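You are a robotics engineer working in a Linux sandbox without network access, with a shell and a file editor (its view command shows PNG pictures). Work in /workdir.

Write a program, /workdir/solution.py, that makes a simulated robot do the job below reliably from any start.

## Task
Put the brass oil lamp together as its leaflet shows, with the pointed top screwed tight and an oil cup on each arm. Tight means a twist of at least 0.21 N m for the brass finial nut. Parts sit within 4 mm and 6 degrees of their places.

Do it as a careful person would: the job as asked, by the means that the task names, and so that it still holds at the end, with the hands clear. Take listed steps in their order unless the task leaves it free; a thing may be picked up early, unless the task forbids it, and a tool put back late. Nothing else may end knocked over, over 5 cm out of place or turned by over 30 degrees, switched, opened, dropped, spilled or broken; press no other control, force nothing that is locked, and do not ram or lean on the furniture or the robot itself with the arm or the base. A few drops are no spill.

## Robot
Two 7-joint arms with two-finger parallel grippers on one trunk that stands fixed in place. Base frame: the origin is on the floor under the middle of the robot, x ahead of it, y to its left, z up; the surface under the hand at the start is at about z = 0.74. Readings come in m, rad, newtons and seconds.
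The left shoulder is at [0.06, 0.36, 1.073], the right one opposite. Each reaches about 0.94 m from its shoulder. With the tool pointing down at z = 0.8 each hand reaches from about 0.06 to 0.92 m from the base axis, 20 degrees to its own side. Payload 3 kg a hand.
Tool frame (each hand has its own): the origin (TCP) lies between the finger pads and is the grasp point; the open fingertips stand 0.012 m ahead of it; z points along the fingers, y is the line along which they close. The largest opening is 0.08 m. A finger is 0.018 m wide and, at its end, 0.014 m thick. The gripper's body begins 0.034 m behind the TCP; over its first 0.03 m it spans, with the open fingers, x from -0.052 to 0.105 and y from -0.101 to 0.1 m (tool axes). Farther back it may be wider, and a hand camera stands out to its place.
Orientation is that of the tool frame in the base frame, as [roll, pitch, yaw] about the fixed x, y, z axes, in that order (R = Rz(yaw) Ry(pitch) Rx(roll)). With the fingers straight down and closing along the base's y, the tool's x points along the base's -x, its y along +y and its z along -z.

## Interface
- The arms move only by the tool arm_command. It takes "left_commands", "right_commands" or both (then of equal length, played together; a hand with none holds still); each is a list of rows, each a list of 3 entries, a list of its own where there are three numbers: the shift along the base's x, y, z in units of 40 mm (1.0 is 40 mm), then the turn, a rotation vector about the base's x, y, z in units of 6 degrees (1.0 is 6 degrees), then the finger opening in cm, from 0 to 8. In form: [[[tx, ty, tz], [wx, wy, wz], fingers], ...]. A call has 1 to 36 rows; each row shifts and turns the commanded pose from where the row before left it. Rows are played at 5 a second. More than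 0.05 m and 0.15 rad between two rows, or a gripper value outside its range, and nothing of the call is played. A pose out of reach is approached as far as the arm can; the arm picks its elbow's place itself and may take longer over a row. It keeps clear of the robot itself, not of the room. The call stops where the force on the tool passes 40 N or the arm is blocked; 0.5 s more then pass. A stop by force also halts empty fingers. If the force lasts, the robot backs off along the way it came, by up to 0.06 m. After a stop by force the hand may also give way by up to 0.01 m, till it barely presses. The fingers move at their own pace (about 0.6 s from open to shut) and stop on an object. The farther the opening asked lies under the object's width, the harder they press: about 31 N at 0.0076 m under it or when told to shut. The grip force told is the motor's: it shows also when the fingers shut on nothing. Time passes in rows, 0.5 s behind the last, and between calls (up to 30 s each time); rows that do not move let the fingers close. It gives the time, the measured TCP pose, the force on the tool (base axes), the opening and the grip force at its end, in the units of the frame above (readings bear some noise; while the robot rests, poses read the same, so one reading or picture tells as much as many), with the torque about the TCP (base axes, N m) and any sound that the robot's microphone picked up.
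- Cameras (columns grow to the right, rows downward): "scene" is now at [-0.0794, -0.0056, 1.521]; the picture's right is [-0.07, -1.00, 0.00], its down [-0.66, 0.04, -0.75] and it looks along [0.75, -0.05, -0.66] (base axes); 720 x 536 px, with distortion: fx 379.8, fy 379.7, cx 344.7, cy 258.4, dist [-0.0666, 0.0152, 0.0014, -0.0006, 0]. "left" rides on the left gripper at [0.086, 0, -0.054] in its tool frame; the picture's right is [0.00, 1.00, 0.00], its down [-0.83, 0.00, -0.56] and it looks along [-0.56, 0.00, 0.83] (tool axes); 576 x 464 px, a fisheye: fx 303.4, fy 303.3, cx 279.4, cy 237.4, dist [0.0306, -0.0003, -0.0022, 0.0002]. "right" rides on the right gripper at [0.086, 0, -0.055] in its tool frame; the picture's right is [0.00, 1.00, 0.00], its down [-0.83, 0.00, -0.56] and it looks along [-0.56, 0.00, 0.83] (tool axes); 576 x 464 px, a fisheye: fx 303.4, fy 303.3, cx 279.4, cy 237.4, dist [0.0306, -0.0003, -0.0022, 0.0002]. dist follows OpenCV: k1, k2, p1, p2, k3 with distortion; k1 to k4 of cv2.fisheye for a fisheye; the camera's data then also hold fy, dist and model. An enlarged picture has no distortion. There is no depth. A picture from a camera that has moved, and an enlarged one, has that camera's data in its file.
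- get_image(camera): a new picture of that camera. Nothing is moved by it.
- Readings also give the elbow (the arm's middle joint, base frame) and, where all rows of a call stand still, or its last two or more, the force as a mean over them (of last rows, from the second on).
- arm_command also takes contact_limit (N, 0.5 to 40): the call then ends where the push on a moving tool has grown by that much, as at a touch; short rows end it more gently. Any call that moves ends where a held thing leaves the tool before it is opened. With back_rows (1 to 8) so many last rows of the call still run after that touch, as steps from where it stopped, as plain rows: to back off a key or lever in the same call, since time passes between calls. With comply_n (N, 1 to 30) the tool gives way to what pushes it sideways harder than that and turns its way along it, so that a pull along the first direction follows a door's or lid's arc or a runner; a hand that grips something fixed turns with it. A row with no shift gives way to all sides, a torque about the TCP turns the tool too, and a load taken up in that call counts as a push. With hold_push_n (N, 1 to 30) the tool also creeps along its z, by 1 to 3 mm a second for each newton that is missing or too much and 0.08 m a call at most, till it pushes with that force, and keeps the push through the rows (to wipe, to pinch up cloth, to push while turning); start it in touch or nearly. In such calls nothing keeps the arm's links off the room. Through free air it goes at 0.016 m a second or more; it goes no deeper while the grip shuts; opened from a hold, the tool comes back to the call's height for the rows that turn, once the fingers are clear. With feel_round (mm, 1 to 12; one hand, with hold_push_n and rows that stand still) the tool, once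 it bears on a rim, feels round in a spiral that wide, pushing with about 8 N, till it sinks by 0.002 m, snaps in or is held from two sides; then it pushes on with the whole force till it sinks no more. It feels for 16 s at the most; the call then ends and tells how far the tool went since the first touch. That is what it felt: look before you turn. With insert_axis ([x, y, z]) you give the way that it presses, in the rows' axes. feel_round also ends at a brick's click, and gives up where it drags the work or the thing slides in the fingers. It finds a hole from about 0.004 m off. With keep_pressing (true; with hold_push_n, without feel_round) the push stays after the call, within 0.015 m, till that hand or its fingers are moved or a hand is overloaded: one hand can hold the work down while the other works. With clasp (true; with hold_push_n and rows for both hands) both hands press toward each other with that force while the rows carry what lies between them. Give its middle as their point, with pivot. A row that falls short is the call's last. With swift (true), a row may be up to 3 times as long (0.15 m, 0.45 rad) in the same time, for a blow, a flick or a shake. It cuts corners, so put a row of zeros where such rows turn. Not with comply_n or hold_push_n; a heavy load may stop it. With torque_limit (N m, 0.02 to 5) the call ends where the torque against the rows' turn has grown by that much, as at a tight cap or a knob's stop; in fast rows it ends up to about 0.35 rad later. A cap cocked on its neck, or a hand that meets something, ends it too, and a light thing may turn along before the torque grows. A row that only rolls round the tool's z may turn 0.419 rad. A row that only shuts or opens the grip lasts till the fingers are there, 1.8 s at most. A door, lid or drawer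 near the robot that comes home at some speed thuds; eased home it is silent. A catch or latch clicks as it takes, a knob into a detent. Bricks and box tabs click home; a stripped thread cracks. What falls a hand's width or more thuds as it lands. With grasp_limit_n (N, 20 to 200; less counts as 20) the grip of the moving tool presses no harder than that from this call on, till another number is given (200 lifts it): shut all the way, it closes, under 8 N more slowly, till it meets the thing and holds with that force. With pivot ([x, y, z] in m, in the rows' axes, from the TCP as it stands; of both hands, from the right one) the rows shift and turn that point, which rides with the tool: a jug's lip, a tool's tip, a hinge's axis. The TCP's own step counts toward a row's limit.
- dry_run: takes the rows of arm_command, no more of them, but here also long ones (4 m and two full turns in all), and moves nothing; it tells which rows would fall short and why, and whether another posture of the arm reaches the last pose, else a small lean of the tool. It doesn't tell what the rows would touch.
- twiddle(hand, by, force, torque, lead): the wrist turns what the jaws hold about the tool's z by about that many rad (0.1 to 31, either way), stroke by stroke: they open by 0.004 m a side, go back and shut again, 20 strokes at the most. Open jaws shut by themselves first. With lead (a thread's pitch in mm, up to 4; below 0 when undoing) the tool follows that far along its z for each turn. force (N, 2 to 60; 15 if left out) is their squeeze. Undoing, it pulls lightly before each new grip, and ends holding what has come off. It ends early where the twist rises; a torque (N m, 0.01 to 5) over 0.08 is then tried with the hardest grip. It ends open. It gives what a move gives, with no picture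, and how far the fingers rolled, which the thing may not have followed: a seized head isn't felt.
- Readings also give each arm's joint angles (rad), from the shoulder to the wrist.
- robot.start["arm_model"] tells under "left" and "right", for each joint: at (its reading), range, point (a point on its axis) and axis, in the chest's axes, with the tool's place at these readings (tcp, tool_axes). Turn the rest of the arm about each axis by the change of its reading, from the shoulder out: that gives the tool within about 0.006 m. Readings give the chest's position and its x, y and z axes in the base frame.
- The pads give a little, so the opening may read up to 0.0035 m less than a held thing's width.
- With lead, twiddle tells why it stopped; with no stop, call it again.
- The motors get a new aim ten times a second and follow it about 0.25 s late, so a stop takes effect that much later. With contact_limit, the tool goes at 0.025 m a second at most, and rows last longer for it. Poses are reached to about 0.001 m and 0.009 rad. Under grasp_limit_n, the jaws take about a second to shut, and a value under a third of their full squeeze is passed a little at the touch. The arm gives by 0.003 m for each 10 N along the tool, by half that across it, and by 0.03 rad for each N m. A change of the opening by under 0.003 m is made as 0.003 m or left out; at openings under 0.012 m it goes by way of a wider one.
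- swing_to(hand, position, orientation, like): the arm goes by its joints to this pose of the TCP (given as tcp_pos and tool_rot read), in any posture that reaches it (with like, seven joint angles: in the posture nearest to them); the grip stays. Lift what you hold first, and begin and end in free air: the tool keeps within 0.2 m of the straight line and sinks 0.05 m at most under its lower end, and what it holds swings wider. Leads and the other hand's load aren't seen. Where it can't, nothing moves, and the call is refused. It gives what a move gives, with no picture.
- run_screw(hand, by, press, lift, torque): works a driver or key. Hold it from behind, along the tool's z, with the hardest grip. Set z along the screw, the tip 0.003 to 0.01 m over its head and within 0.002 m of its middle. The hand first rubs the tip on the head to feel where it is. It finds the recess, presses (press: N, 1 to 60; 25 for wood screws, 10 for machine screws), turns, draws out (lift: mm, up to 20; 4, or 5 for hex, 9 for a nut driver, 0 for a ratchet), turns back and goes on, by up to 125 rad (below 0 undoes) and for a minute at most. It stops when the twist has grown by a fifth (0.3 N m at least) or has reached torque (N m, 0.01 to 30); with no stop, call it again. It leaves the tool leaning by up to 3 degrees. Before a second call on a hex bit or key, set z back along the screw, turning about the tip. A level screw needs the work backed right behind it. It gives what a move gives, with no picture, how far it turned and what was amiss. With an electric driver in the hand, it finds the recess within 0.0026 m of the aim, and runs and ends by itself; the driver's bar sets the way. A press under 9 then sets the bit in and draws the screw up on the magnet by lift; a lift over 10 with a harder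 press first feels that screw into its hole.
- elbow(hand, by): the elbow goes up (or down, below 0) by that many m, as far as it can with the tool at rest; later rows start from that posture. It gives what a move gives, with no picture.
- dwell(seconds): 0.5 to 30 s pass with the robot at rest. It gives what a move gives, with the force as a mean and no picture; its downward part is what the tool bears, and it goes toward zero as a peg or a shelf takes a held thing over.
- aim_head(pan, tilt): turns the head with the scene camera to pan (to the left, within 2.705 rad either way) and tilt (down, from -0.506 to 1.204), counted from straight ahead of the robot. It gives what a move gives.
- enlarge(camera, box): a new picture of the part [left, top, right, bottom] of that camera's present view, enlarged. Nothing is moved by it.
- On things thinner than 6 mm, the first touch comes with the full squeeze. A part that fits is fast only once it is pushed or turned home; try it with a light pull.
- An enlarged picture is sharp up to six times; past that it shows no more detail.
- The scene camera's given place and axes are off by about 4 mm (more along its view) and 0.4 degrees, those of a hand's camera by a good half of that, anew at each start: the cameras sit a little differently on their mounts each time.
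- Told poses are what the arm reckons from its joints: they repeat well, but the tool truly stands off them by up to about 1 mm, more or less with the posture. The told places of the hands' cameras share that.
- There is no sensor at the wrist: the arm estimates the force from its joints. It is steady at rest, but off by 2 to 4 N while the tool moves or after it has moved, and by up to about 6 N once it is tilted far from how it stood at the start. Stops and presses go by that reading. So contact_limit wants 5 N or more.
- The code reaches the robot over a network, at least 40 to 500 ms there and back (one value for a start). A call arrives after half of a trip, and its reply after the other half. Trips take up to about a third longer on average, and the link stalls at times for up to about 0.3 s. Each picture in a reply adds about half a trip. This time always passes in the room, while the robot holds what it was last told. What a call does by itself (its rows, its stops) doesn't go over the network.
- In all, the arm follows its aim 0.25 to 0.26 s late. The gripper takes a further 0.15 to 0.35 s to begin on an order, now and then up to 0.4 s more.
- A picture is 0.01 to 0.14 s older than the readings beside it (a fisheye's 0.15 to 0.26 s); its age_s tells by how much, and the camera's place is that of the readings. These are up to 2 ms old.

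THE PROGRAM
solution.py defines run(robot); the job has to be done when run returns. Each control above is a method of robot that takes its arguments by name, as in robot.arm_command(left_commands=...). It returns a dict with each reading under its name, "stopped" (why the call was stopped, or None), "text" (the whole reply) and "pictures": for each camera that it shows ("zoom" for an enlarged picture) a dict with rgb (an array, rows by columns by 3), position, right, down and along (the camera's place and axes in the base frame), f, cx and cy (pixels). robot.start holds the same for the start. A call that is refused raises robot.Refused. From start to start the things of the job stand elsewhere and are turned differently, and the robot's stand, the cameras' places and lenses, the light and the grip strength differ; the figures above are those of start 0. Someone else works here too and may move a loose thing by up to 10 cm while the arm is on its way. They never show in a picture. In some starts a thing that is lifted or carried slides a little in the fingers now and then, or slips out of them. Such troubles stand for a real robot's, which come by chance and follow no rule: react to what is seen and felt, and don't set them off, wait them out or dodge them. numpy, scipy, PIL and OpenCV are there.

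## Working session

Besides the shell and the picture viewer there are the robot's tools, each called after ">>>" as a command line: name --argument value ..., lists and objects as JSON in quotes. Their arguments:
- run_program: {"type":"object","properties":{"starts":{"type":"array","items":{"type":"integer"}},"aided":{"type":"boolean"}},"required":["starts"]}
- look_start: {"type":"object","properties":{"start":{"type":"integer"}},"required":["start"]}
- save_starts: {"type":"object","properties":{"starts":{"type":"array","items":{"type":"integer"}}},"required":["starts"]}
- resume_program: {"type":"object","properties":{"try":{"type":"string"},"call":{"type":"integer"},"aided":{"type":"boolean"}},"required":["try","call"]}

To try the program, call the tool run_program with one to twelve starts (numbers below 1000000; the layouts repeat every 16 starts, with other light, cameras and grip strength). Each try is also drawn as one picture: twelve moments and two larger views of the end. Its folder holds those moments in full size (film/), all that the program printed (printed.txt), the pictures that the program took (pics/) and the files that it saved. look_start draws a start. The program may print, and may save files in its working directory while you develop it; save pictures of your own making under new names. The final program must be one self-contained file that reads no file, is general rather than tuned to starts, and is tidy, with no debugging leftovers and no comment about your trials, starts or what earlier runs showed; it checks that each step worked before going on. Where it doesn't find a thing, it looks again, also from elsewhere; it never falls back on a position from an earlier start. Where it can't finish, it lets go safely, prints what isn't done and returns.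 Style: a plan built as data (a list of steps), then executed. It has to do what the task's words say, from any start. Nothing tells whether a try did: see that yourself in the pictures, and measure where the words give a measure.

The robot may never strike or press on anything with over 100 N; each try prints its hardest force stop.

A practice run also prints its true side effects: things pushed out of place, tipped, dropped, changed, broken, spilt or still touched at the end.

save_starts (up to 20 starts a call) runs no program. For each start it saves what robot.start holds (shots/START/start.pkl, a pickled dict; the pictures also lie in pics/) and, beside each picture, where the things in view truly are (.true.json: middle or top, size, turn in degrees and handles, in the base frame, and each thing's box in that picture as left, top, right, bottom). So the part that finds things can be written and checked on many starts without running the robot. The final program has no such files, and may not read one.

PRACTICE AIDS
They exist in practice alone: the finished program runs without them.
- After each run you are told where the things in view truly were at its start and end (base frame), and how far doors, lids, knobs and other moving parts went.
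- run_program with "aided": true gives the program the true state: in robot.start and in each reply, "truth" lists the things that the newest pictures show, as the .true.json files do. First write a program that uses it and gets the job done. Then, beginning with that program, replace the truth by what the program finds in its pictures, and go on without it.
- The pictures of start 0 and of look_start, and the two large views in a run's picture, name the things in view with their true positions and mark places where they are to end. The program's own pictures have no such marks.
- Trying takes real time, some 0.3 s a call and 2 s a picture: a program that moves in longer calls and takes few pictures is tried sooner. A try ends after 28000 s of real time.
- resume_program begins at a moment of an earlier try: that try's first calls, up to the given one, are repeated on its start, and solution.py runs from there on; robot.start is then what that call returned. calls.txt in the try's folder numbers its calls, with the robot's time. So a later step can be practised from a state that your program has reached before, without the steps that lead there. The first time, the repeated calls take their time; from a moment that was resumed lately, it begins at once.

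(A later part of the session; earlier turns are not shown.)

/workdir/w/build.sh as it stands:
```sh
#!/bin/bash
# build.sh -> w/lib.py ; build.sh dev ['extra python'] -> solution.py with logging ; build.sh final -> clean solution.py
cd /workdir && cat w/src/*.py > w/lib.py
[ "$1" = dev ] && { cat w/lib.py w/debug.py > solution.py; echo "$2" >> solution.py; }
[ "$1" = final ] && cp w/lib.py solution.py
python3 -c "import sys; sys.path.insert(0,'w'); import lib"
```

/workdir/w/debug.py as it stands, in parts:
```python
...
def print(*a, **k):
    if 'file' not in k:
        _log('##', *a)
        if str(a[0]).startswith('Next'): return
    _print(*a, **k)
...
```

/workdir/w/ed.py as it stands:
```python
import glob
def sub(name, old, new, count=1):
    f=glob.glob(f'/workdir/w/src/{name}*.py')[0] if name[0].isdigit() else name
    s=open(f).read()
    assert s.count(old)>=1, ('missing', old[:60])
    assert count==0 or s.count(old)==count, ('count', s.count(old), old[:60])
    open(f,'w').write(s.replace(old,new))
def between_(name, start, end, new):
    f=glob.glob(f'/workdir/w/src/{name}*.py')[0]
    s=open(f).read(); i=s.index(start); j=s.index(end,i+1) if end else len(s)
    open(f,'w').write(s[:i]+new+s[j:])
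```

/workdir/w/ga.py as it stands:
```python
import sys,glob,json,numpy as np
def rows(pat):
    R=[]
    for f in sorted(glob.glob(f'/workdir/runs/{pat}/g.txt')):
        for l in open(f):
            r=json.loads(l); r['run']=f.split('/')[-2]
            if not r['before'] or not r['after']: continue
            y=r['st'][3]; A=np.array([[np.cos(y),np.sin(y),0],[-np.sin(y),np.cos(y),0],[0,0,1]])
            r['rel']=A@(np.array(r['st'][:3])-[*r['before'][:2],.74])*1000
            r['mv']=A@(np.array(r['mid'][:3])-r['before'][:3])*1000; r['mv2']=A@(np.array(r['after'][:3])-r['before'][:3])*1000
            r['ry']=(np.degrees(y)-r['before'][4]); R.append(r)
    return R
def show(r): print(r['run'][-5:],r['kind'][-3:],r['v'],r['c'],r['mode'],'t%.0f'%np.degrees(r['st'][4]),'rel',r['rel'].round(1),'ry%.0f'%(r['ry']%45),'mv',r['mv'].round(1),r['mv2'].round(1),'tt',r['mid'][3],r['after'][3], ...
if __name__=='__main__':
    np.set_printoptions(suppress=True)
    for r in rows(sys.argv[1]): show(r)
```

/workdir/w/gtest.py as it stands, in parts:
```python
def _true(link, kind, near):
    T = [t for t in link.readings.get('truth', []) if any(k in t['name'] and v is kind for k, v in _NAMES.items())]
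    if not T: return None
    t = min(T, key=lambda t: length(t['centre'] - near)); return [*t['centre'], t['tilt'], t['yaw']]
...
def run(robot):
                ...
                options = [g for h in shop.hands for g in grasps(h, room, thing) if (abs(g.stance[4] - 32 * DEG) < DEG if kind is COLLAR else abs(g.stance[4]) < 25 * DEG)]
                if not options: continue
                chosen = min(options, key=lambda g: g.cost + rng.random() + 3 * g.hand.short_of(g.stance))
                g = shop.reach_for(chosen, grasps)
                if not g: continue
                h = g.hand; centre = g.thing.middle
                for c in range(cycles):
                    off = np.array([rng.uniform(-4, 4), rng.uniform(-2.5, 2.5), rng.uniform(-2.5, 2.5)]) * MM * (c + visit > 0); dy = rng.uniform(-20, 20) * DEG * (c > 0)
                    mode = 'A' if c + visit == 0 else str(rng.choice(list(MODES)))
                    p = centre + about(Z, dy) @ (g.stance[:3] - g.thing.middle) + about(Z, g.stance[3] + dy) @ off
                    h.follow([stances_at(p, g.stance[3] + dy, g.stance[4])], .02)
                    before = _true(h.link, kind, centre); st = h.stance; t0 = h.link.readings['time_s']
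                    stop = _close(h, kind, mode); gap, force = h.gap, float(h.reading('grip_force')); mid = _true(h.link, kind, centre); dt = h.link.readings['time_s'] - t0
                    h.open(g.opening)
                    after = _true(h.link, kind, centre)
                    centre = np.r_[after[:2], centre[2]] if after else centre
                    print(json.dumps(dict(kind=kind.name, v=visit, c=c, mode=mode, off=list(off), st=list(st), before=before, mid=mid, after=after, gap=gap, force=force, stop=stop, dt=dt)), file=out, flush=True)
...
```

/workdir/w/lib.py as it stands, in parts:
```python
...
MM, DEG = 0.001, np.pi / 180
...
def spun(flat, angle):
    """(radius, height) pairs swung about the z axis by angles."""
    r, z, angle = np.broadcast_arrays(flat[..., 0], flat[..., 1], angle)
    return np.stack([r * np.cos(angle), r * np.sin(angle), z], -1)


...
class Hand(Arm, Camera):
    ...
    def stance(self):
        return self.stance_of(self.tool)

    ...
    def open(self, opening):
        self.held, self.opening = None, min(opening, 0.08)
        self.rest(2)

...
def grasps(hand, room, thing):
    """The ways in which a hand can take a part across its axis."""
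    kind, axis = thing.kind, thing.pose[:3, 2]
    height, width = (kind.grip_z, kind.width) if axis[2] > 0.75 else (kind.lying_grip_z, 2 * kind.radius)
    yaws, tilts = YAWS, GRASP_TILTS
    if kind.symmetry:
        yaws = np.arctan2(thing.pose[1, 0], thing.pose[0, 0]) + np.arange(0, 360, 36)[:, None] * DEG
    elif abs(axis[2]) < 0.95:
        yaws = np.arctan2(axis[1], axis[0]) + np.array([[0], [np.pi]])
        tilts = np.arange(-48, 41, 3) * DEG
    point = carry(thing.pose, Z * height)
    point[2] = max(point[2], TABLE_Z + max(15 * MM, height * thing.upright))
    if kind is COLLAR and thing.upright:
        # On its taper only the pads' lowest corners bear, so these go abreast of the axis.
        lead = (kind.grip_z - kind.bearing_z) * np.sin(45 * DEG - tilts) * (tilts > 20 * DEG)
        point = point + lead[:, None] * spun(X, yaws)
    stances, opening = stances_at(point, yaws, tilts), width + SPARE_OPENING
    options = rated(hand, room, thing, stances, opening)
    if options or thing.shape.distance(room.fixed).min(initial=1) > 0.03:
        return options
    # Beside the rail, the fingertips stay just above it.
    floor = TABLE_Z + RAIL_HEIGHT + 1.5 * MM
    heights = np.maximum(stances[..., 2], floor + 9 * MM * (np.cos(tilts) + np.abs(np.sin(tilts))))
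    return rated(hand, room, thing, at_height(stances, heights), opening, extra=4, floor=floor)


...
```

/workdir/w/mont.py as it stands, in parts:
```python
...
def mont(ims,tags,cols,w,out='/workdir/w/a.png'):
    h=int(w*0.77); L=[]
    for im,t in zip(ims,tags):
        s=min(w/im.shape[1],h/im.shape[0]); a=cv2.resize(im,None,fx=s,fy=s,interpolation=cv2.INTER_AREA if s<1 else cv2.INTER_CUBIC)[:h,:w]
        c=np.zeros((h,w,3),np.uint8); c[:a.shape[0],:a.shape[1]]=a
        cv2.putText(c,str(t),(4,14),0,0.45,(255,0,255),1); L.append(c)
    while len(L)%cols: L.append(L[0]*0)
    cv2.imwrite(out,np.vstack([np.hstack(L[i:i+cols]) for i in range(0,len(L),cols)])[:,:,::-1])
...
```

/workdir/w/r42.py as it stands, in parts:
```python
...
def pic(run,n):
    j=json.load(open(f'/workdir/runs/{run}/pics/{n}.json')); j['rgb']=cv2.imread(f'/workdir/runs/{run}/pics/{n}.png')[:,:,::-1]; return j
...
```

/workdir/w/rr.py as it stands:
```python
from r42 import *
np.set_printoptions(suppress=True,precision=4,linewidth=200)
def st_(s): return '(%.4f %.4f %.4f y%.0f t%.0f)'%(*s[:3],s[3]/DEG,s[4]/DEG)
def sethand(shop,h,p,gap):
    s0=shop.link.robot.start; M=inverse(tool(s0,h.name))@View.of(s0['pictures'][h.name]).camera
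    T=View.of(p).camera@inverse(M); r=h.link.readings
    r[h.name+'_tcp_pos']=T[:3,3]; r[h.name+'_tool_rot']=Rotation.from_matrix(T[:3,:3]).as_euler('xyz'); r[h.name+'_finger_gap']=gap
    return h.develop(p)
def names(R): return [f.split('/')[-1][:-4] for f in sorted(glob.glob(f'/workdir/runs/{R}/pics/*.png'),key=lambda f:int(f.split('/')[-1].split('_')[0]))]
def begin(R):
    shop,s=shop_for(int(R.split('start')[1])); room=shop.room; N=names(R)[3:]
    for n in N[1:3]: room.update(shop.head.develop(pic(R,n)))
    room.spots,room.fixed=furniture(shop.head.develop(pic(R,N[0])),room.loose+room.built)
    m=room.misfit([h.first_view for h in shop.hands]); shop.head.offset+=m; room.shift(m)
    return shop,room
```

>>> run_program --starts '[4,5,5032,5039,5025,5034]' --aided true

```text
start 4: the program ran to its end; ended at 740 s after 385 calls; force stops 0; side effects: none; picture: runs/051_start4/film.png
truly, at the start (base frame, m): brass lamp foot middle [0.8, -0.068, 0.859], turned -87.0 degrees; brass bell collar middle [0.731, 0.056, 0.753], turned 44.0 degrees; brass drip dish middle [0.87, 0.108, 0.753], turned 31.0 degrees; brass vase stem middle [0.781, 0.267, 0.765], turned 104.0 degrees; copper ball bead middle [0.571, -0.036, 0.753], turned 160.0 degrees; five-armed brass bracket middle [0.763, -0.312, 0.752], turned -121.0 degrees; copper reel stem middle [0.565, 0.287, 0.756], turned -60.0 degrees; brass oil cup middle [0.588, 0.094, 0.755], turned 10.0 degrees; brass oil cup middle [0.611, -0.168, 0.758], turned -179.0 degrees; brass oil cup middle [0.541, -0.191, 0.755], turned -179.0 degrees; brass oil cup middle [0.558, -0.449, 0.755], turned -170.0 degrees; brass oil cup middle [0.712, -0.458, 0.755], turned -84.0 degrees; brass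 finial nut middle [0.713, 0.235, 0.752], turned 111.0 degrees; drilled cup rail middle [0.611, -0.24, 0.747], turned -89.0 degrees
truly, at the end (base frame, m): brass lamp foot middle [0.8, -0.068, 0.859], turned -87.0 degrees; brass bell collar middle [0.674, 0.15, 0.753], turned 67.0 degrees; brass drip dish middle [0.87, 0.108, 0.753], turned 31.0 degrees; brass vase stem middle [0.781, 0.267, 0.765], turned 104.0 degrees; copper ball bead middle [0.571, -0.036, 0.753], turned 160.0 degrees; five-armed brass bracket middle [0.763, -0.312, 0.752], turned -121.0 degrees; copper reel stem middle [0.565, 0.287, 0.756], turned -60.0 degrees; brass oil cup middle [0.588, 0.095, 0.755], turned 11.0 degrees; brass oil cup middle [0.61, -0.166, 0.758], turned -176.0 degrees; brass oil cup middle [0.54, -0.189, 0.755], turned -177.0 degrees; brass oil cup middle [0.558, -0.447, 0.755], turned -177.0 degrees; brass oil cup middle [0.712, -0.458, 0.755], turned -87.0 degrees; brass finial nut middle [0.713, 0.235, 0.752], turned 111.0 degrees; drilled cup rail middle [0.611, -0.239, 0.747], turned -89.0 degrees
[(('bell collar', 'A', False), 3), (('bell collar', 'A', True), 20), (('bell collar', 'B', True), 13), (('bell collar', 'C', False), 1), (('bell collar', 'C', True), 8), (('oil cup', 'A', True), 23), (('oil cup', 'B', True), 15), (('oil cup', 'C', True), 12)]

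start 5: the program ran to its end; ended at 728 s after 401 calls; force stops 0; side effects: none; picture: runs/051_start5/film.png
truly, at the start (base frame, m): brass lamp foot middle [0.75, -0.057, 0.859], turned -69.0 degrees; brass bell collar middle [0.79, 0.375, 0.753], turned -15.0 degrees; brass drip dish middle [0.838, 0.216, 0.753], turned 93.0 degrees; brass vase stem middle [0.606, 0.027, 0.765], turned 65.0 degrees; copper ball bead middle [0.687, 0.288, 0.753], turned -52.0 degrees; five-armed brass bracket middle [0.755, -0.263, 0.752], turned 27.0 degrees; copper reel stem middle [0.586, 0.295, 0.756], turned -34.0 degrees; brass oil cup middle [0.73, 0.118, 0.755], turned 148.0 degrees; brass oil cup middle [0.555, -0.215, 0.755], turned 167.0 degrees; brass oil cup middle [0.542, -0.043, 0.755], turned 141.0 degrees; brass oil cup middle [0.778, -0.461, 0.755], turned 167.0 degrees; brass oil cup middle [0.657, -0.481, 0.755], turned 36.0 degrees; brass finial nut middle [0.562, 0.226, 0.752], turned -147.0 degrees; drilled cup rail middle [0.62, -0.181, 0.747], turned -90.0 degrees; oil lamp leaflet middle [0.975, -0.136, 0.873], turned -88.0 degrees
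truly, at the end (base frame, m): brass lamp foot middle [0.75, -0.057, 0.859], turned -69.0 degrees; brass bell collar middle [0.721, 0.376, 0.753], turned -6.0 degrees; brass drip dish middle [0.838, 0.216, 0.753], turned 93.0 degrees; brass vase stem middle [0.606, 0.027, 0.765], turned 65.0 degrees; copper ball bead middle [0.687, 0.288, 0.753], turned -52.0 degrees; five-armed brass bracket middle [0.755, -0.263, 0.752], turned 27.0 degrees; copper reel stem middle [0.586, 0.295, 0.756], turned -34.0 degrees; brass oil cup middle [0.725, 0.119, 0.755], turned 147.0 degrees; brass oil cup middle [0.555, -0.214, 0.755], turned 165.0 degrees; brass oil cup middle [0.542, -0.042, 0.755], turned 147.0 degrees; brass oil cup middle [0.778, -0.461, 0.755], turned 170.0 degrees; brass oil cup middle [0.655, -0.479, 0.755], turned 35.0 degrees; brass finial nut middle [0.562, 0.226, 0.752], turned -147.0 degrees; drilled cup rail middle [0.62, -0.181, 0.747], turned -90.0 degrees; oil lamp leaflet middle [0.975, -0.136, 0.873], turned -88.0 degrees
[(('bell collar', 'A', False), 2), (('bell collar', 'A', True), 26), (('bell collar', 'B', True), 6), (('bell collar', 'C', False), 1), (('bell collar', 'C', True), 14), (('oil cup', 'A', True), 30), (('oil cup', 'B', True), 10), (('oil cup', 'C', True), 10)]

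start 5032: the program ran to its end; ended at 418 s after 197 calls; force stops 0; side effects: none; picture: runs/051_start5032/film.png
truly, at the start (base frame, m): brass lamp foot middle [0.78, -0.029, 0.859], turned 96.0 degrees; brass bell collar middle [0.714, 0.295, 0.753], turned -7.0 degrees; brass drip dish middle [0.904, 0.14, 0.753], turned -168.0 degrees; brass vase stem middle [0.735, 0.194, 0.765], turned 124.0 degrees; copper ball bead middle [0.565, 0.163, 0.753], turned 61.0 degrees; five-armed brass bracket middle [0.754, -0.235, 0.752], turned 36.0 degrees; copper reel stem middle [0.539, -0.002, 0.756], turned -17.0 degrees; brass oil cup middle [0.78, -0.381, 0.755], turned -86.0 degrees; brass oil cup middle [0.633, 0.047, 0.755], turned -113.0 degrees; brass oil cup middle [0.558, -0.425, 0.755], turned 95.0 degrees; brass oil cup middle [0.582, -0.501, 0.755], turned 31.0 degrees; brass oil cup middle [0.688, -0.48, 0.755], turned 99.0 degrees; brass finial nut middle [0.763, 0.108, 0.752], turned -109.0 degrees; drilled cup rail middle [0.62, -0.281, 0.747], turned -90.0 degrees
truly, at the end (base frame, m): brass lamp foot middle [0.78, -0.029, 0.859], turned 96.0 degrees; brass bell collar middle [0.618, 0.315, 0.753], turned -10.0 degrees; brass drip dish middle [0.904, 0.14, 0.753], turned -168.0 degrees; brass vase stem middle [0.735, 0.194, 0.765], turned 124.0 degrees; copper ball bead middle [0.565, 0.163, 0.753], turned 61.0 degrees; five-armed brass bracket middle [0.754, -0.235, 0.752], turned 36.0 degrees; copper reel stem middle [0.539, -0.002, 0.756], turned -17.0 degrees; brass oil cup middle [0.779, -0.381, 0.755], turned -85.0 degrees; brass oil cup middle [0.634, 0.045, 0.755], turned -116.0 degrees; brass oil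 cup middle [0.555, -0.424, 0.755], turned 94.0 degrees; brass oil cup middle [0.577, -0.501, 0.755], turned 34.0 degrees; brass oil cup middle [0.686, -0.483, 0.755], turned 99.0 degrees; brass finial nut middle [0.763, 0.108, 0.752], turned -109.0 degrees; drilled cup rail middle [0.62, -0.281, 0.747], turned -90.0 degrees
[(('oil cup', 'A', True), 21), (('oil cup', 'B', True), 24), (('oil cup', 'C', True), 5)]

start 5039: the program ran to its end; ended at 722 s after 347 calls; force stops 0; side effects: none; picture: runs/051_start5039/film.png
truly, at the start (base frame, m): brass lamp foot middle [0.744, -0.074, 0.859], turned 84.0 degrees; brass bell collar middle [0.686, 0.071, 0.753], turned 90.0 degrees; brass drip dish middle [0.891, 0.126, 0.753], turned -160.0 degrees; brass vase stem middle [0.591, 0.143, 0.765], turned 0.0 degrees; copper ball bead middle [0.724, 0.251, 0.753], turned -122.0 degrees; five-armed brass bracket middle [0.762, -0.342, 0.752], turned -173.0 degrees; copper reel stem middle [0.811, 0.284, 0.756], turned 12.0 degrees; brass oil cup middle [0.723, -0.194, 0.755], turned -157.0 degrees; brass oil cup middle [0.861, -0.227, 0.755], turned 175.0 degrees; brass oil cup middle [0.632, -0.224, 0.758], turned 179.0 degrees; brass oil cup middle [0.554, -0.085, 0.755], turned 27.0 degrees; brass oil cup middle [0.617, -0.441, 0.755], turned 86.0 degrees; brass finial nut middle [0.766, 0.089, 0.752], turned 117.0 degrees; drilled cup rail middle [0.632, -0.224, 0.747], turned -91.0 degrees
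truly, at the end (base frame, m): brass lamp foot middle [0.744, -0.074, 0.859], turned 84.0 degrees; brass bell collar middle [0.618, 0.044, 0.753], turned 123.0 degrees; brass drip dish middle [0.891, 0.126, 0.753], turned -160.0 degrees; brass vase stem middle [0.591, 0.143, 0.765], turned 0.0 degrees; copper ball bead middle [0.724, 0.251, 0.753], turned -122.0 degrees; five-armed brass bracket middle [0.762, -0.342, 0.752], turned -173.0 degrees; copper reel stem middle [0.811, 0.284, 0.756], turned 12.0 degrees; brass oil cup middle [0.721, -0.189, 0.755], turned -160.0 degrees; brass oil cup middle [0.894, -0.13, 0.753], turned 171.0 degrees; brass oil cup middle [0.622, -0.223, 0.758], turned -177.0 degrees; brass oil cup middle [0.554, -0.083, 0.755], turned 25.0 degrees; brass oil cup middle [0.614, -0.438, 0.755], turned 87.0 degrees; brass finial nut middle [0.766, 0.089, 0.752], turned 117.0 degrees; drilled cup rail middle [0.623, -0.223, 0.747], turned -90.0 degrees
[(('bell collar', 'A', False), 1), (('bell collar', 'A', True), 17), (('bell collar', 'B', False), 1), (('bell collar', 'B', True), 16), (('bell collar', 'C', False), 1), (('bell collar', 'C', True), 7), (('oil cup', 'A', False), 1), (('oil cup', 'A', True), 21), (('oil cup', 'B', True), 13), (('oil cup', 'C', True), 6)]

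start 5025: the program ran to its end; ended at 774 s after 392 calls; force stops 0; side effects: none; picture: runs/051_start5025/film.png
truly, at the start (base frame, m): brass lamp foot middle [0.765, -0.045, 0.859], turned 180.0 degrees; brass bell collar middle [0.656, 0.246, 0.753], turned 101.0 degrees; brass drip dish middle [0.708, 0.106, 0.753], turned 173.0 degrees; brass vase stem middle [0.681, 0.317, 0.765], turned 48.0 degrees; copper ball bead middle [0.669, 0.005, 0.753], turned -92.0 degrees; five-armed brass bracket middle [0.837, -0.305, 0.752], turned -174.0 degrees; copper reel stem middle [0.875, 0.041, 0.756], turned -26.0 degrees; brass oil cup middle [0.573, 0.028, 0.755], turned -89.0 degrees; brass oil cup middle [0.725, -0.171, 0.755], turned -155.0 degrees; brass oil cup middle [0.721, -0.318, 0.755], turned 79.0 degrees; brass oil cup middle [0.546, -0.199, 0.755], turned -120.0 degrees; brass oil cup middle [0.628, -0.459, 0.755], turned -153.0 degrees; brass finial nut middle [0.82, 0.222, 0.752], turned 78.0 degrees; drilled cup rail middle [0.62, -0.231, 0.747], turned -90.0 degrees
truly, at the end (base frame, m): brass lamp foot middle [0.765, -0.045, 0.859], turned 180.0 degrees; brass bell collar middle [0.598, 0.148, 0.753], turned 100.0 degrees; brass drip dish middle [0.708, 0.106, 0.753], turned 173.0 degrees; brass vase stem middle [0.681, 0.317, 0.765], turned 48.0 degrees; copper ball bead middle [0.669, 0.005, 0.753], turned -92.0 degrees; five-armed brass bracket middle [0.837, -0.305, 0.752], turned -174.0 degrees; copper reel stem middle [0.875, 0.041, 0.756], turned -26.0 degrees; brass oil cup middle [0.576, 0.027, 0.755], turned -88.0 degrees; brass oil cup middle [0.723, -0.169, 0.755], turned -158.0 degrees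; brass oil cup middle [0.722, -0.32, 0.755], turned 79.0 degrees; brass oil cup middle [0.532, -0.195, 0.752], turned -77.0 degrees; brass oil cup middle [0.622, -0.456, 0.755], turned -153.0 degrees; brass finial nut middle [0.82, 0.222, 0.752], turned 78.0 degrees; drilled cup rail middle [0.62, -0.231, 0.747], turned -90.0 degrees
[(('bell collar', 'A', False), 2), (('bell collar', 'A', True), 20), (('bell collar', 'B', True), 8), (('bell collar', 'C', False), 2), (('bell collar', 'C', True), 17), (('oil cup', 'A', True), 22), (('oil cup', 'B', True), 11), (('oil cup', 'C', True), 10)]

start 5034: the program ran to its end; ended at 876 s after 434 calls; force stops 0; side effects: none; picture: runs/051_start5034/film.png
truly, at the start (base frame, m): brass lamp foot middle [0.76, -0.093, 0.859], turned -177.0 degrees; brass bell collar middle [0.681, 0.274, 0.753], turned 115.0 degrees; brass drip dish middle [0.848, 0.087, 0.753], turned -94.0 degrees; brass vase stem middle [0.621, 0.055, 0.765], turned 138.0 degrees; copper ball bead middle [0.886, 0.21, 0.753], turned -52.0 degrees; five-armed brass bracket middle [0.854, -0.278, 0.752], turned 78.0 degrees; copper reel stem middle [0.743, 0.178, 0.756], turned 152.0 degrees; brass oil cup middle [0.549, -0.124, 0.755], turned -101.0 degrees; brass oil cup middle [0.543, -0.369, 0.755], turned 65.0 degrees; brass oil cup middle [0.584, -0.529, 0.755], turned 40.0 degrees; brass oil cup middle [0.731, -0.523, 0.755], turned -117.0 degrees; brass oil cup middle [0.692, -0.388, 0.755], turned 174.0 degrees; brass finial nut middle [0.631, 0.168, 0.752], turned -150.0 degrees; drilled cup rail middle [0.62, -0.281, 0.747], turned -90.0 degrees
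truly, at the end (base frame, m): brass lamp foot middle [0.76, -0.093, 0.859], turned -177.0 degrees; brass bell collar middle [0.656, 0.288, 0.753], turned 121.0 degrees; brass drip dish middle [0.848, 0.087, 0.753], turned -94.0 degrees; brass vase stem middle [0.621, 0.055, 0.765], turned 138.0 degrees; copper ball bead middle [0.886, 0.21, 0.753], turned -52.0 degrees; five-armed brass bracket middle [0.854, -0.278, 0.752], turned 78.0 degrees; copper reel stem middle [0.743, 0.178, 0.756], turned 152.0 degrees; brass oil cup middle [0.55, -0.121, 0.755], turned -101.0 degrees; brass oil cup middle [0.543, -0.371, 0.755], turned 64.0 degrees; brass oil cup middle [0.583, -0.528, 0.755], turned 42.0 degrees; brass oil cup middle [0.731, -0.523, 0.755], turned -118.0 degrees; brass oil cup middle [0.693, -0.407, 0.753], turned 177.0 degrees; brass finial nut middle [0.631, 0.168, 0.752], turned -150.0 degrees; drilled cup rail middle [0.62, -0.281, 0.747], turned -90.0 degrees
[(('bell collar', 'A', True), 30), (('bell collar', 'B', False), 1), (('bell collar', 'B', True), 17), (('bell collar', 'C', True), 18), (('oil cup', 'A', True), 24), (('oil cup', 'B', True), 13), (('oil cup', 'C', True), 7)]
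```

```bash
cd /workdir/w; ls -d ../runs/05*; python3 - <<'E'
from ga import *
from collections import Counter
np.set_printoptions(suppress=True)
R=rows('05*')
for r in R:
    if r['gap']<.02 or abs(r['mv'][0])>3 or r['mid'][3]>6: show(r)
print(sorted(Counter((r['kind'],r['mode'],r['gap']>.02) for r in R).items()))
E
```

```text
../runs/050_start7027
../runs/051_start4
../runs/051_start5
../runs/051_start5025
../runs/051_start5032
../runs/051_start5034
../runs/051_start5039
t7027 lar 0 0 A t32 rel [ 2.8 -0.8 27.4] ry44 mv [-32.1   5.7   0. ] [-32.1   5.7   0. ] tt 0 0 gap 0.0 F32 dt1.6 
tart4 lar 0 0 A t32 rel [ 4.   0.2 26.7] ry1 mv [-19.8   1.3   0. ] [-19.8   1.3   0. ] tt 0 0 gap 0.0 F20 dt1.8 
tart4 lar 1 11 A t32 rel [ 5.6  2.3 24.8] ry4 mv [-35.7   2.7   0. ] [-35.7   2.7   0. ] tt 0 0 gap 0.0 F20 dt2.0 
tart4 lar 3 5 C t32 rel [ 6.6 -2.8 27.1] ry33 mv [-16.1  -1.4   0. ] [-16.1  -1.4   0. ] tt 0 0 gap 0.0 F9 dt2.8 
tart4 lar 5 5 A t32 rel [ 6.1  1.1 26.2] ry43 mv [-17.5  -0.    0. ] [-17.5  -0.    0. ] tt 0 0 gap 0.0 F20 dt1.8 
tart5 lar 0 1 A t32 rel [ 5.7  1.  25. ] ry34 mv [-18.3  -2.1   0. ] [-18.3  -2.1   0. ] tt 0 0 gap 0.0 F22 dt1.3 STOP
tart5 lar 1 6 C t32 rel [ 3.5  2.1 27.9] ry42 mv [-17.9   1.5   0. ] [-17.9   1.5   0. ] tt 0 0 gap 0.0 F21 dt3.2 
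tart5 lar 4 5 A t32 rel [ 4.9  2.3 25.5] ry4 mv [-22.8  -3.5   0. ] [-22.8  -3.5   0. ] tt 0 0 gap 0.0 F19 dt1.6 
tart5 lar 5 6 C t32 rel [ 5.7  0.7 26.2] ry40 mv [-4.6  1.9  0. ] [-4.6  1.9  0. ] tt 0 0 gap 22.6 F26 dt3.2 
tart5 lar 5 9 B t32 rel [ 6.8 -0.3 28.5] ry34 mv [-10.4   1.    0. ] [-10.4   1.    0. ] tt 0 0 gap 23.4 F0 dt2.2 STOP
t5025 lar 0 5 C t32 rel [ 3.5 -1.8 25.6] ry43 mv [-19.   -2.8   0. ] [-19.   -2.8   0. ] tt 0 0 gap 0.0 F23 dt3.2 STOP
t5025 lar 2 5 C t32 rel [ 6.3 -0.7 27.8] ry44 mv [-15.5  -2.9   0. ] [-15.5  -2.9   0. ] tt 0 0 gap 0.0 F15 dt3.1 
t5025 lar 3 3 A t32 rel [ 2.9 -0.2 27.2] ry0 mv [-52.7  -3.7   0. ] [-52.7  -3.7   0. ] tt 0 0 gap 0.0 F23 dt1.8 
t5025 lar 4 8 A t32 rel [ 5.1 -1.3 26.5] ry41 mv [-21.8  -7.9   0. ] [-21.8  -7.9   0. ] tt 0 0 gap 0.0 F23 dt2.0 
t5025 lar 5 8 C t32 rel [ 5.4 -2.2 25. ] ry1 mv [-4.9 -1.   0. ] [-4.9 -1.   0. ] tt 0 0 gap 23.0 F29 dt3.1 
t5025 lar 5 10 C t32 rel [ 5.6  2.9 25.6] ry43 mv [-4.1  3.1  0. ] [-4.1  3.1  0. ] tt 0 0 gap 23.0 F29 dt3.5 
t5034 lar 0 5 B t32 rel [ 5.9 -1.8 30.3] ry2 mv [-13.1  -1.6   0. ] [-13.1  -1.6   0. ] tt 0 0 gap 0.0 F22 dt2.2 STOP
t5034 lar 3 1 B t32 rel [ 5.1  0.  25.4] ry43 mv [-3.2  0.3  0. ] [-3.2  0.3  0. ] tt 0 0 gap 23.8 F27 dt2.0 
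t5034 cup 2 3 B t16 rel [-0.7 -2.6 29.6] ry7 mv [ 1. -1.  0.] [  1.6 -15.   -2. ] tt 7 46 gap 41.0 F28 dt2.2 
t5039 lar 0 0 A t32 rel [ 3.6 -0.1 27.4] ry45 mv [-27.  -3.   0.] [-27.  -3.   0.] tt 0 0 gap 0.0 F26 dt2.3 
t5039 lar 1 0 C t32 rel [ 6.3 -1.8 25.5] ry3 mv [-21.3  -3.1   0. ] [-21.3  -3.1   0. ] tt 0 0 gap 0.0 F24 dt3.3 STOP
t5039 lar 5 7 B t32 rel [ 5.5  1.2 27.9] ry39 mv [-15.6   1.4   0. ] [-16.4   1.9   0. ] tt 0 0 gap 0.0 F25 dt2.0 STOP
t5039 cup 1 0 A t16 rel [-74.7 -69.5  27.1] ry39 mv [0. 0. 0.] [0. 0. 0.] tt 46 46 gap 0.0 F21 dt1.9 
[(('bell collar', 'A', False), 9), (('bell collar', 'A', True), 113), (('bell collar', 'B', False), 2), (('bell collar', 'B', True), 62), (('bell collar', 'C', False), 5), (('bell collar', 'C', True), 67), (('oil cup', 'A', False), 1), (('oil cup', 'A', True), 147), (('oil cup', 'B', True), 91), (('oil cup', 'C', True), 54)]
```

```bash
cd /workdir/w && python3 - <<'E'
from ga import *
import re
np.set_printoptions(suppress=True)
R=[r for r in rows('05*') if 'collar' in r['kind']]
for lo in range(-3,8):
    S=[r for r in R if lo<=r['rel'][0]<lo+1]
    V=[r for r in S if abs((r['ry']+22.5)%45-22.5)<6]
    if S: print(lo,len(S),'bad',sum(r['mv'][0]<-3 for r in S),'vertex',len(V),'fwd mv',np.round([min(r['mv'][0] for r in S),max(r['mv'][0] for r in S)],1),'gap',np.round([min(r['gap'] for r in S)*1e3,np.median([r['gap'] for r in S])*1e3],1))
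O=[]
for f in sorted(glob.glob('/workdir/runs/*/log.txt')):
    if not '021'<f.split('/')[-2]<'047': continue
    L=open(f).read().split('\n')
    for i,l in enumerate(L):
        if 'SLIDE_DOWN' in l:
            ld=[m for m in L[:i] if ' load ' in m][-1]
            if 'collar' in ld:
                p=np.array(ld.split('padin')[1].split(']')[0].strip(' [').split(),float)
                g=[]
                for m in L[i+1:i+8]:
                    if 'evidence' in m: break
                    if 'gap' in m: g.append(m.split('(')[1].split()[2][1:5]+':'+m.split('gap')[1].strip()[3:])
                    if 'heard' in m: g.append('THUD')
                O.append((round(np.hypot(*p[:2]),1),p[2],f.split('/')[-2],g))
            break
for o in sorted(O): print(*o[:3],*o[3])
E
grep -B12 -A3 "oil cup" ../runs/051_start5039/log.txt | grep -E "PICK oil|found" | cut -c1-200 | head -12
```

```text
-3 1 bad 0 vertex 0 fwd mv [1.8 1.8] gap [24.6 24.6]
-2 10 bad 0 vertex 3 fwd mv [-0.7  2.2] gap [23.8 24.8]
-1 26 bad 0 vertex 3 fwd mv [-0.7  2.3] gap [23.8 24.7]
0 36 bad 0 vertex 6 fwd mv [-1.5  1.4] gap [23.8 24.8]
1 39 bad 0 vertex 6 fwd mv [-1.7  1.4] gap [23.7 24.9]
2 36 bad 2 vertex 10 fwd mv [-52.7   1. ] gap [ 0.  24.6]
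3 40 bad 4 vertex 12 fwd mv [-27.    0.6] gap [ 0.  24.6]
4 24 bad 1 vertex 2 fwd mv [-22.8   0.9] gap [ 0.  24.6]
5 30 bad 9 vertex 10 fwd mv [-35.7   0.9] gap [ 0.  24.2]
6 15 bad 5 vertex 3 fwd mv [-21.3   0.7] gap [ 0.  24.2]
0.1 28.5 032_start406 .953:239 .810:239 .848:469
0.1 28.8 027_start10 .953:238 .811:238 .848:468
0.2 28.7 024_start5 .953:238 .811:238 .848:464
0.2 31.2 028_start304 .953:23 .813:23 .851:472
0.3 29.2 032_start405 .952:238 .811:238 .849:466
0.4 27.3 036_start5009 .952:243 .810:239 .846:471
0.4 29.5 032_start308 .952:235 .813:233 .850:473
0.5 28.3 024_start15 .954:076 .993:465
0.5 29.0 046_start15 .955:074 .993:473
0.6 27.2 027_start200 .953:238 .861:077 .861:077 .861:077 .860:077 .860:077 .860:077
0.7 30.1 036_start5015 .952:233 .812:232 .850:47
1.0 28.4 028_start311 .953:238 .811:238 .848:469
1.2 27.2 024_start105 .952:244 .809:244 .847:474
1.2 27.5 026_start105 .953:244 .809:244 .847:474
1.6 28.3 024_start104 .954:238 .810:238 .848:467
1.8 27.4 038_start12 .953:239 .810:239 .847:467
1.8 27.7 028_start316 .953:24 .811:24 .848:469
1.8 28.4 046_start9 .954:238 .812:232 .848:473
1.8 30.1 032_start305 .953:232 .812:232 .851:473
1.9 26.6 027_start105 .952:246 .809:244 .847:474
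2.1 28.5 024_start110 .954:238 .811:238 .849:468
2.1 29.8 032_start410 .953:232 .812:232 .851:474
2.2 26.9 024_start3 .952:24 .810:24 .847:472
2.2 27.5 028_start319 .954:263 .810:259 .848:472
2.3 27.7 046_start5020 .953:24 .810:24 .848:469
2.4 26.8 026_start6 .955:241 .810:241 .848:472
2.4 29.4 032_start408 .952:235 .812:235 .850:473
2.5 27.9 027_start206 .953:24 .811:24 .848:468
2.5 28.0 028_start306 .953:237 .812:237 .851:466
2.5 29.3 024_start107 .954:238 .813:234 .852:475
2.6 27.6 028_start305 .953:238 .810:238 .848:467
2.7 28.4 032_start414 .953:238 .811:238 .848:469
3.0 28.4 026_start203 .954:238 .811:234 .848:465
3.1 28.1 024_start10 .954:238 .810:238 .848:468
3.1 32.3 028_start315 .953:22 .817:22 .852:468
3.2 28.2 028_start308 .955:239 .811:238 .848:468
3.2 28.5 024_start13 .955:237 .811:237 .849:467
3.4 27.4 027_start203 .953:252 .812:248 .848:469
3.4 27.7 026_start201 .953:234 .812:233 .847:473
3.4 28.5 028_start317 .952:24 .812:238 .849:469
3.5 27.1 024_start4 .954:24 .812:24 .847:469
3.8 26.6 028_start313 .953:241 .810:241 .847:469
4.4 26.6 036_start5010 .955:238 .811:238 .848:469
4.4 26.7 036_start5017 .954:239 .811:239 .848:469
4.7 26.8 032_start316 .956:241 .811:241 .849:473
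  13.6 c9 p1   found drip dish [0.885 0.126] 0.74; oil cup [ 0.552 -0.085] 0.72; ball bead [0.718 0.25 ] 0.78; bell collar [0.682 0.07 ] 0.78; vase stem [0.587 0.142] 0.80; finial(z-0.3 az50) [0.761 0
  13.6 c10 p2   found oil cup [ 0.617 -0.442] 0.77; oil cup [ 0.551 -0.085] 0.72; oil cup [ 0.632 -0.225] 0.63; oil cup [ 0.857 -0.226] 0.73; oil cup [ 0.72  -0.193] 0.74; bell collar [0.682 0.07 ] 0.
 387.2 c186 p14   found vase stem [0.592 0.144] 0.45; bell collar [0.619 0.044] 0.82; finial(z-0.3 az50) [0.768 0.089] 0.60
 387.2 c186 p14 PICK oil cup right (0.6205 -0.4411 0.7690 y45 t-16.0) cost 0.0
 395.3 c189 p15   found oil cup [ 0.618 -0.441] 0.73
 470.7 c225 p16   found oil cup [ 0.615 -0.438] 0.68
 470.7 c225 p16 PICK oil cup right (0.8607 -0.2257 0.7690 y30 t16.0) cost 0.0
 476.7 c228 p17   found oil cup [ 0.861 -0.227] 0.77; oil cup [ 0.722 -0.194] 0.73
 493.4 c235 p18   found oil cup(z0.7 az-97) [ 0.897 -0.127] 0.54
 493.4 c235 p18 PICK oil cup right (0.6353 -0.2243 0.7691 y90 t-24.0) cost 1.9
 498.9 c237 p19   found oil cup [ 0.724 -0.193] 0.69; oil cup [ 0.633 -0.224] 0.66
 566.4 c272 p20   found oil cup [ 0.724 -0.194] 0.70
```

```bash
cd /workdir/w && python3 - <<'E'
s=open('gtest.py').read()
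s=s.replace("                    mode = 'A' if","""                    off = np.array([rng.uniform(-6.5, 0), rng.uniform(-1.5, 1.5), rng.uniform(-1.5, 1.5)]) * MM
                    tr = _true(h.link, kind, centre); centre = np.r_[tr[:2], centre[2]]
                    dy = -((g.stance[3] / DEG - tr[4] + 22.5) % 45 - 22.5 + rng.uniform(-3, 3)) * DEG
                    mode = 'A' if""")
open('gtest2.py','w').write(s)
E
./build.sh dev "$(cat gtest2.py)
PLAN_G=((COLLAR,5,14),); MODES='A'"; python3 - <<'E'
import glob
F=sorted(glob.glob('/workdir/runs/048_start7010/pics/*.png'),key=lambda f:int(f.split('/')[-1].split('_')[0]))
print(' '.join(f.split('/')[-1][:-4].replace('_right','r').replace('_left','l').replace('_zoom','z').replace('_scene','S') for f in F))
E
```

```text
000S 000l 000r 009S 010z 011z 015r 022r 028r 032r 035r 046r 054r 060r 064r 067r 071r 080r 083r 089r 092r 096r 099r 111r 116r 122r 125r 129r 132r 140r 147l 154l 160r 164l 170l 174l 180l 183l 189l 191l 198l 200l 207l 209l 215l 218l 224l 228S 229z 230z 231z 233l 240l 243r 251r 256r 263r 268r 275r 282S 283z 284z 285z 290r 296r 301r 308r 313r 320r 323r 331r 338S 339z 340z 341z 343r 351r 353r 360r 362r 370r 372r 379r 382r 389r 391r 398r 402S 403z 404z 405z 407r 415r 418S 419z 420z 421z 423r 431r 435S 436z 437z 438z 440r 447r 449r 457r 459r 466r 469S 470z 471z 472z 474r 481r 484S 485z 486z 487z 489r 496r 499r 507r 510r 517r 519r 527r 533S 534z 535z 536z 538r 545r 547r 554r 557r 564r 566r 573r 575r 582r 585r 590r 594r 597r 600r 605r 608r 613r 616r 619r 622r 627r 633l 638l 643l 646l 651l 655l 658l 661l 666l 668l 691l 696r 701r 705r 710r 712r 717r 721r 726r 730r 735r 738r 743r 745r 750r 753r 758r 760r 765r 768r 773r 777S 778z 779z 780z
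```

>>> run_program --starts '[4,5025,200]' --aided true

```text
start 4: the program ran to its end; ended at 391 s after 246 calls; force stops 0; side effects: none; picture: runs/052_start4/film.png
truly, at the start (base frame, m): brass lamp foot middle [0.8, -0.068, 0.859], turned -87.0 degrees; brass bell collar middle [0.731, 0.056, 0.753], turned 44.0 degrees; brass drip dish middle [0.87, 0.108, 0.753], turned 31.0 degrees; brass vase stem middle [0.781, 0.267, 0.765], turned 104.0 degrees; copper ball bead middle [0.571, -0.036, 0.753], turned 160.0 degrees; five-armed brass bracket middle [0.763, -0.312, 0.752], turned -121.0 degrees; copper reel stem middle [0.565, 0.287, 0.756], turned -60.0 degrees; brass oil cup middle [0.588, 0.094, 0.755], turned 10.0 degrees; brass oil cup middle [0.611, -0.168, 0.758], turned -179.0 degrees; brass oil cup middle [0.541, -0.191, 0.755], turned -179.0 degrees; brass oil cup middle [0.558, -0.449, 0.755], turned -170.0 degrees; brass oil cup middle [0.712, -0.458, 0.755], turned -84.0 degrees; brass finial nut middle [0.713, 0.235, 0.752], turned 111.0 degrees; drilled cup rail middle [0.611, -0.24, 0.747], turned -89.0 degrees
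truly, at the end (base frame, m): brass lamp foot middle [0.8, -0.068, 0.859], turned -87.0 degrees; brass bell collar middle [0.729, 0.087, 0.753], turned 39.0 degrees; brass drip dish middle [0.87, 0.108, 0.753], turned 31.0 degrees; brass vase stem middle [0.781, 0.267, 0.765], turned 104.0 degrees; copper ball bead middle [0.571, -0.036, 0.753], turned 160.0 degrees; five-armed brass bracket middle [0.763, -0.312, 0.752], turned -121.0 degrees; copper reel stem middle [0.565, 0.287, 0.756], turned -60.0 degrees; brass oil cup middle [0.588, 0.094, 0.755], turned 10.0 degrees; brass oil cup middle [0.611, -0.168, 0.758], turned -179.0 degrees; brass oil cup middle [0.541, -0.191, 0.755], turned -179.0 degrees; brass oil cup middle [0.558, -0.449, 0.755], turned -170.0 degrees; brass oil cup middle [0.712, -0.458, 0.755], turned -84.0 degrees; brass finial nut middle [0.713, 0.235, 0.752], turned 111.0 degrees; drilled cup rail middle [0.611, -0.24, 0.747], turned -89.0 degrees
[(('bell collar', 'A', False), 1), (('bell collar', 'A', True), 68)]

start 5025: the program ran to its end; ended at 410 s after 245 calls; force stops 0; side effects: none; picture: runs/052_start5025/film.png
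truly, at the start (base frame, m): brass lamp foot middle [0.765, -0.045, 0.859], turned 180.0 degrees; brass bell collar middle [0.656, 0.246, 0.753], turned 101.0 degrees; brass drip dish middle [0.708, 0.106, 0.753], turned 173.0 degrees; brass vase stem middle [0.681, 0.317, 0.765], turned 48.0 degrees; copper ball bead middle [0.669, 0.005, 0.753], turned -92.0 degrees; five-armed brass bracket middle [0.837, -0.305, 0.752], turned -174.0 degrees; copper reel stem middle [0.875, 0.041, 0.756], turned -26.0 degrees; brass oil cup middle [0.573, 0.028, 0.755], turned -89.0 degrees; brass oil cup middle [0.725, -0.171, 0.755], turned -155.0 degrees; brass oil cup middle [0.721, -0.318, 0.755], turned 79.0 degrees; brass oil cup middle [0.546, -0.199, 0.755], turned -120.0 degrees; brass oil cup middle [0.628, -0.459, 0.755], turned -153.0 degrees; brass finial nut middle [0.82, 0.222, 0.752], turned 78.0 degrees; drilled cup rail middle [0.62, -0.231, 0.747], turned -90.0 degrees
truly, at the end (base frame, m): brass lamp foot middle [0.765, -0.045, 0.859], turned 180.0 degrees; brass bell collar middle [0.623, 0.246, 0.753], turned 83.0 degrees; brass drip dish middle [0.708, 0.106, 0.753], turned 173.0 degrees; brass vase stem middle [0.681, 0.317, 0.765], turned 48.0 degrees; copper ball bead middle [0.669, 0.005, 0.753], turned -92.0 degrees; five-armed brass bracket middle [0.837, -0.305, 0.752], turned -174.0 degrees; copper reel stem middle [0.875, 0.041, 0.756], turned -26.0 degrees; brass oil cup middle [0.573, 0.028, 0.755], turned -89.0 degrees; brass oil cup middle [0.725, -0.171, 0.755], turned -155.0 degrees; brass oil cup middle [0.721, -0.318, 0.755], turned 79.0 degrees; brass oil cup middle [0.546, -0.199, 0.755], turned -120.0 degrees; brass oil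 cup middle [0.628, -0.459, 0.755], turned -153.0 degrees; brass finial nut middle [0.82, 0.222, 0.752], turned 78.0 degrees
[(('bell collar', 'A', False), 1), (('bell collar', 'A', True), 67)]

start 200: the program ran to its end; ended at 397 s after 234 calls; force stops 0; side effects: none; picture: runs/052_start200/film.png
truly, at the start (base frame, m): brass lamp foot middle [0.78, -0.029, 0.859], turned 96.0 degrees; brass bell collar middle [0.714, 0.295, 0.753], turned -7.0 degrees; brass drip dish middle [0.904, 0.14, 0.753], turned -168.0 degrees; brass vase stem middle [0.735, 0.194, 0.765], turned 124.0 degrees; copper ball bead middle [0.565, 0.163, 0.753], turned 61.0 degrees; five-armed brass bracket middle [0.754, -0.235, 0.752], turned 36.0 degrees; copper reel stem middle [0.539, -0.002, 0.756], turned -17.0 degrees; brass oil cup middle [0.78, -0.381, 0.755], turned -86.0 degrees; brass oil cup middle [0.633, 0.047, 0.755], turned -113.0 degrees; brass oil cup middle [0.558, -0.425, 0.755], turned 95.0 degrees; brass oil cup middle [0.582, -0.501, 0.755], turned 31.0 degrees; brass oil cup middle [0.688, -0.48, 0.755], turned 99.0 degrees; brass finial nut middle [0.763, 0.108, 0.752], turned -109.0 degrees; drilled cup rail middle [0.62, -0.281, 0.747], turned -90.0 degrees
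truly, at the end (base frame, m): brass lamp foot middle [0.78, -0.029, 0.859], turned 96.0 degrees; brass bell collar middle [0.688, 0.319, 0.753], turned -74.0 degrees; brass drip dish middle [0.904, 0.14, 0.753], turned -168.0 degrees; brass vase stem middle [0.735, 0.194, 0.765], turned 124.0 degrees; copper ball bead middle [0.565, 0.163, 0.753], turned 61.0 degrees; five-armed brass bracket middle [0.754, -0.235, 0.752], turned 36.0 degrees; copper reel stem middle [0.539, -0.002, 0.756], turned -17.0 degrees; brass oil cup middle [0.78, -0.381, 0.755], turned -86.0 degrees; brass oil cup middle [0.633, 0.047, 0.755], turned -113.0 degrees; brass oil cup middle [0.558, -0.425, 0.755], turned 95.0 degrees; brass oil cup middle [0.582, -0.501, 0.755], turned 31.0 degrees; brass oil cup middle [0.688, -0.48, 0.755], turned 99.0 degrees; brass finial nut middle [0.763, 0.108, 0.752], turned -109.0 degrees
[(('bell collar', 'A', False), 1), (('bell collar', 'A', True), 64)]
```

```bash
cd /workdir/w && python3 - <<'E'
from ga import *
np.set_printoptions(suppress=True)
R=[r for r in rows('052*') if 'collar' in r['kind']]
for lo in range(-5,8):
    S=[r for r in R if lo<=r['rel'][0]<lo+1]
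    V=[r for r in S if abs((r['ry']+22.5)%45-22.5)<6]
    if S: print(lo,len(S),'bad',sum(r['gap']<.02 for r in S),'vertex',len(V),'fwd mv',np.round([min(r['mv'][0] for r in S),max(r['mv'][0] for r in S)],1),'gap',np.round([min(r['gap'] for r in S)*1e3,np.median([r['gap'] for r in S])*1e3],1))
for r in R:
    if r['gap']<.02 or abs(r['mv'][0])>3 or r['mid'][3]>6: show(r)
E
```

```text
-5 4 bad 0 vertex 4 fwd mv [-0.1  0. ] gap [25.3 25.7]
-4 18 bad 0 vertex 18 fwd mv [-1.   0.5] gap [24.8 25.6]
-3 25 bad 0 vertex 25 fwd mv [-0.8  1. ] gap [25.  25.6]
-2 38 bad 0 vertex 38 fwd mv [-0.9  0.8] gap [25.1 25.9]
-1 35 bad 0 vertex 35 fwd mv [-0.9  0.4] gap [25.4 26.1]
0 22 bad 0 vertex 22 fwd mv [-0.3  0.8] gap [25.4 26.4]
1 39 bad 0 vertex 39 fwd mv [-2.6  0.8] gap [24.  26.6]
2 19 bad 1 vertex 19 fwd mv [-29.6   0.9] gap [ 0.  26.4]
3 2 bad 2 vertex 2 fwd mv [-28.6 -21.2] gap [0. 0.]
rt200 lar 1 8 A t32 rel [ 3.  -0.3 27.7] ry44 mv [-28.6   1.    0. ] [-28.6   1.    0. ] tt 0 0 gap 0.0 F32 dt1.9 
tart4 lar 3 12 A t32 rel [ 3.5 -0.6 27. ] ry1 mv [-21.2   0.9   0. ] [-21.2   0.9   0. ] tt 0 0 gap 0.0 F19 dt2.0 
t5025 lar 0 11 A t32 rel [ 2.3  0.4 25.2] ry0 mv [-29.6  -0.7   0. ] [-29.6  -0.7   0. ] tt 0 0 gap 0.0 F23 dt2.1 
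```

```bash
cd /workdir/w && python3 - <<'E'
from ga import *
R=[r for r in rows('05[01]*') if 'collar' in r['kind'] and r['c']==0]
e=np.array([r['rel'][0]-2.7-r['off'][0]*1e3 for r in R]); print(len(e),e.mean(),e.std(),e.max())
from ed import *
sub('70','''        # On its taper only the pads' lowest corners bear, so these go abreast of the axis.
        lead = (kind.grip_z - kind.bearing_z) * np.sin(45 * DEG - tilts) * (tilts > 20 * DEG)
        point = point + lead[:, None] * spun(X, yaws)
''','''        # On its taper only the pads' lowest corners bear. They stay a little short of the axis,
        # because beyond it they would squeeze the collar out.
        lead = (kind.grip_z - kind.bearing_z) * np.sin(45 * DEG - tilts) - 2.5 * MM
        point = point + (lead * (tilts > 20 * DEG))[:, None] * spun(X, yaws)
''')
E
./build.sh final; python3 - <<'E'
from rr import *
R='048_start7010'
N='011_zoom 140_right 147_left 160_right 164_left 180_left 198_left 224_left 231_zoom 233_left 243_right 251_right 256_right 263_right 285_zoom 341_zoom'.split()
mont([pic(R,n)['rgb'] for n in N],[n+str(np.round(pic(R,n)['position'],2)) for n in N],4,420)
E
```

```text
32 -0.09595994463338345 1.13239676271521 1.739123636621668
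```

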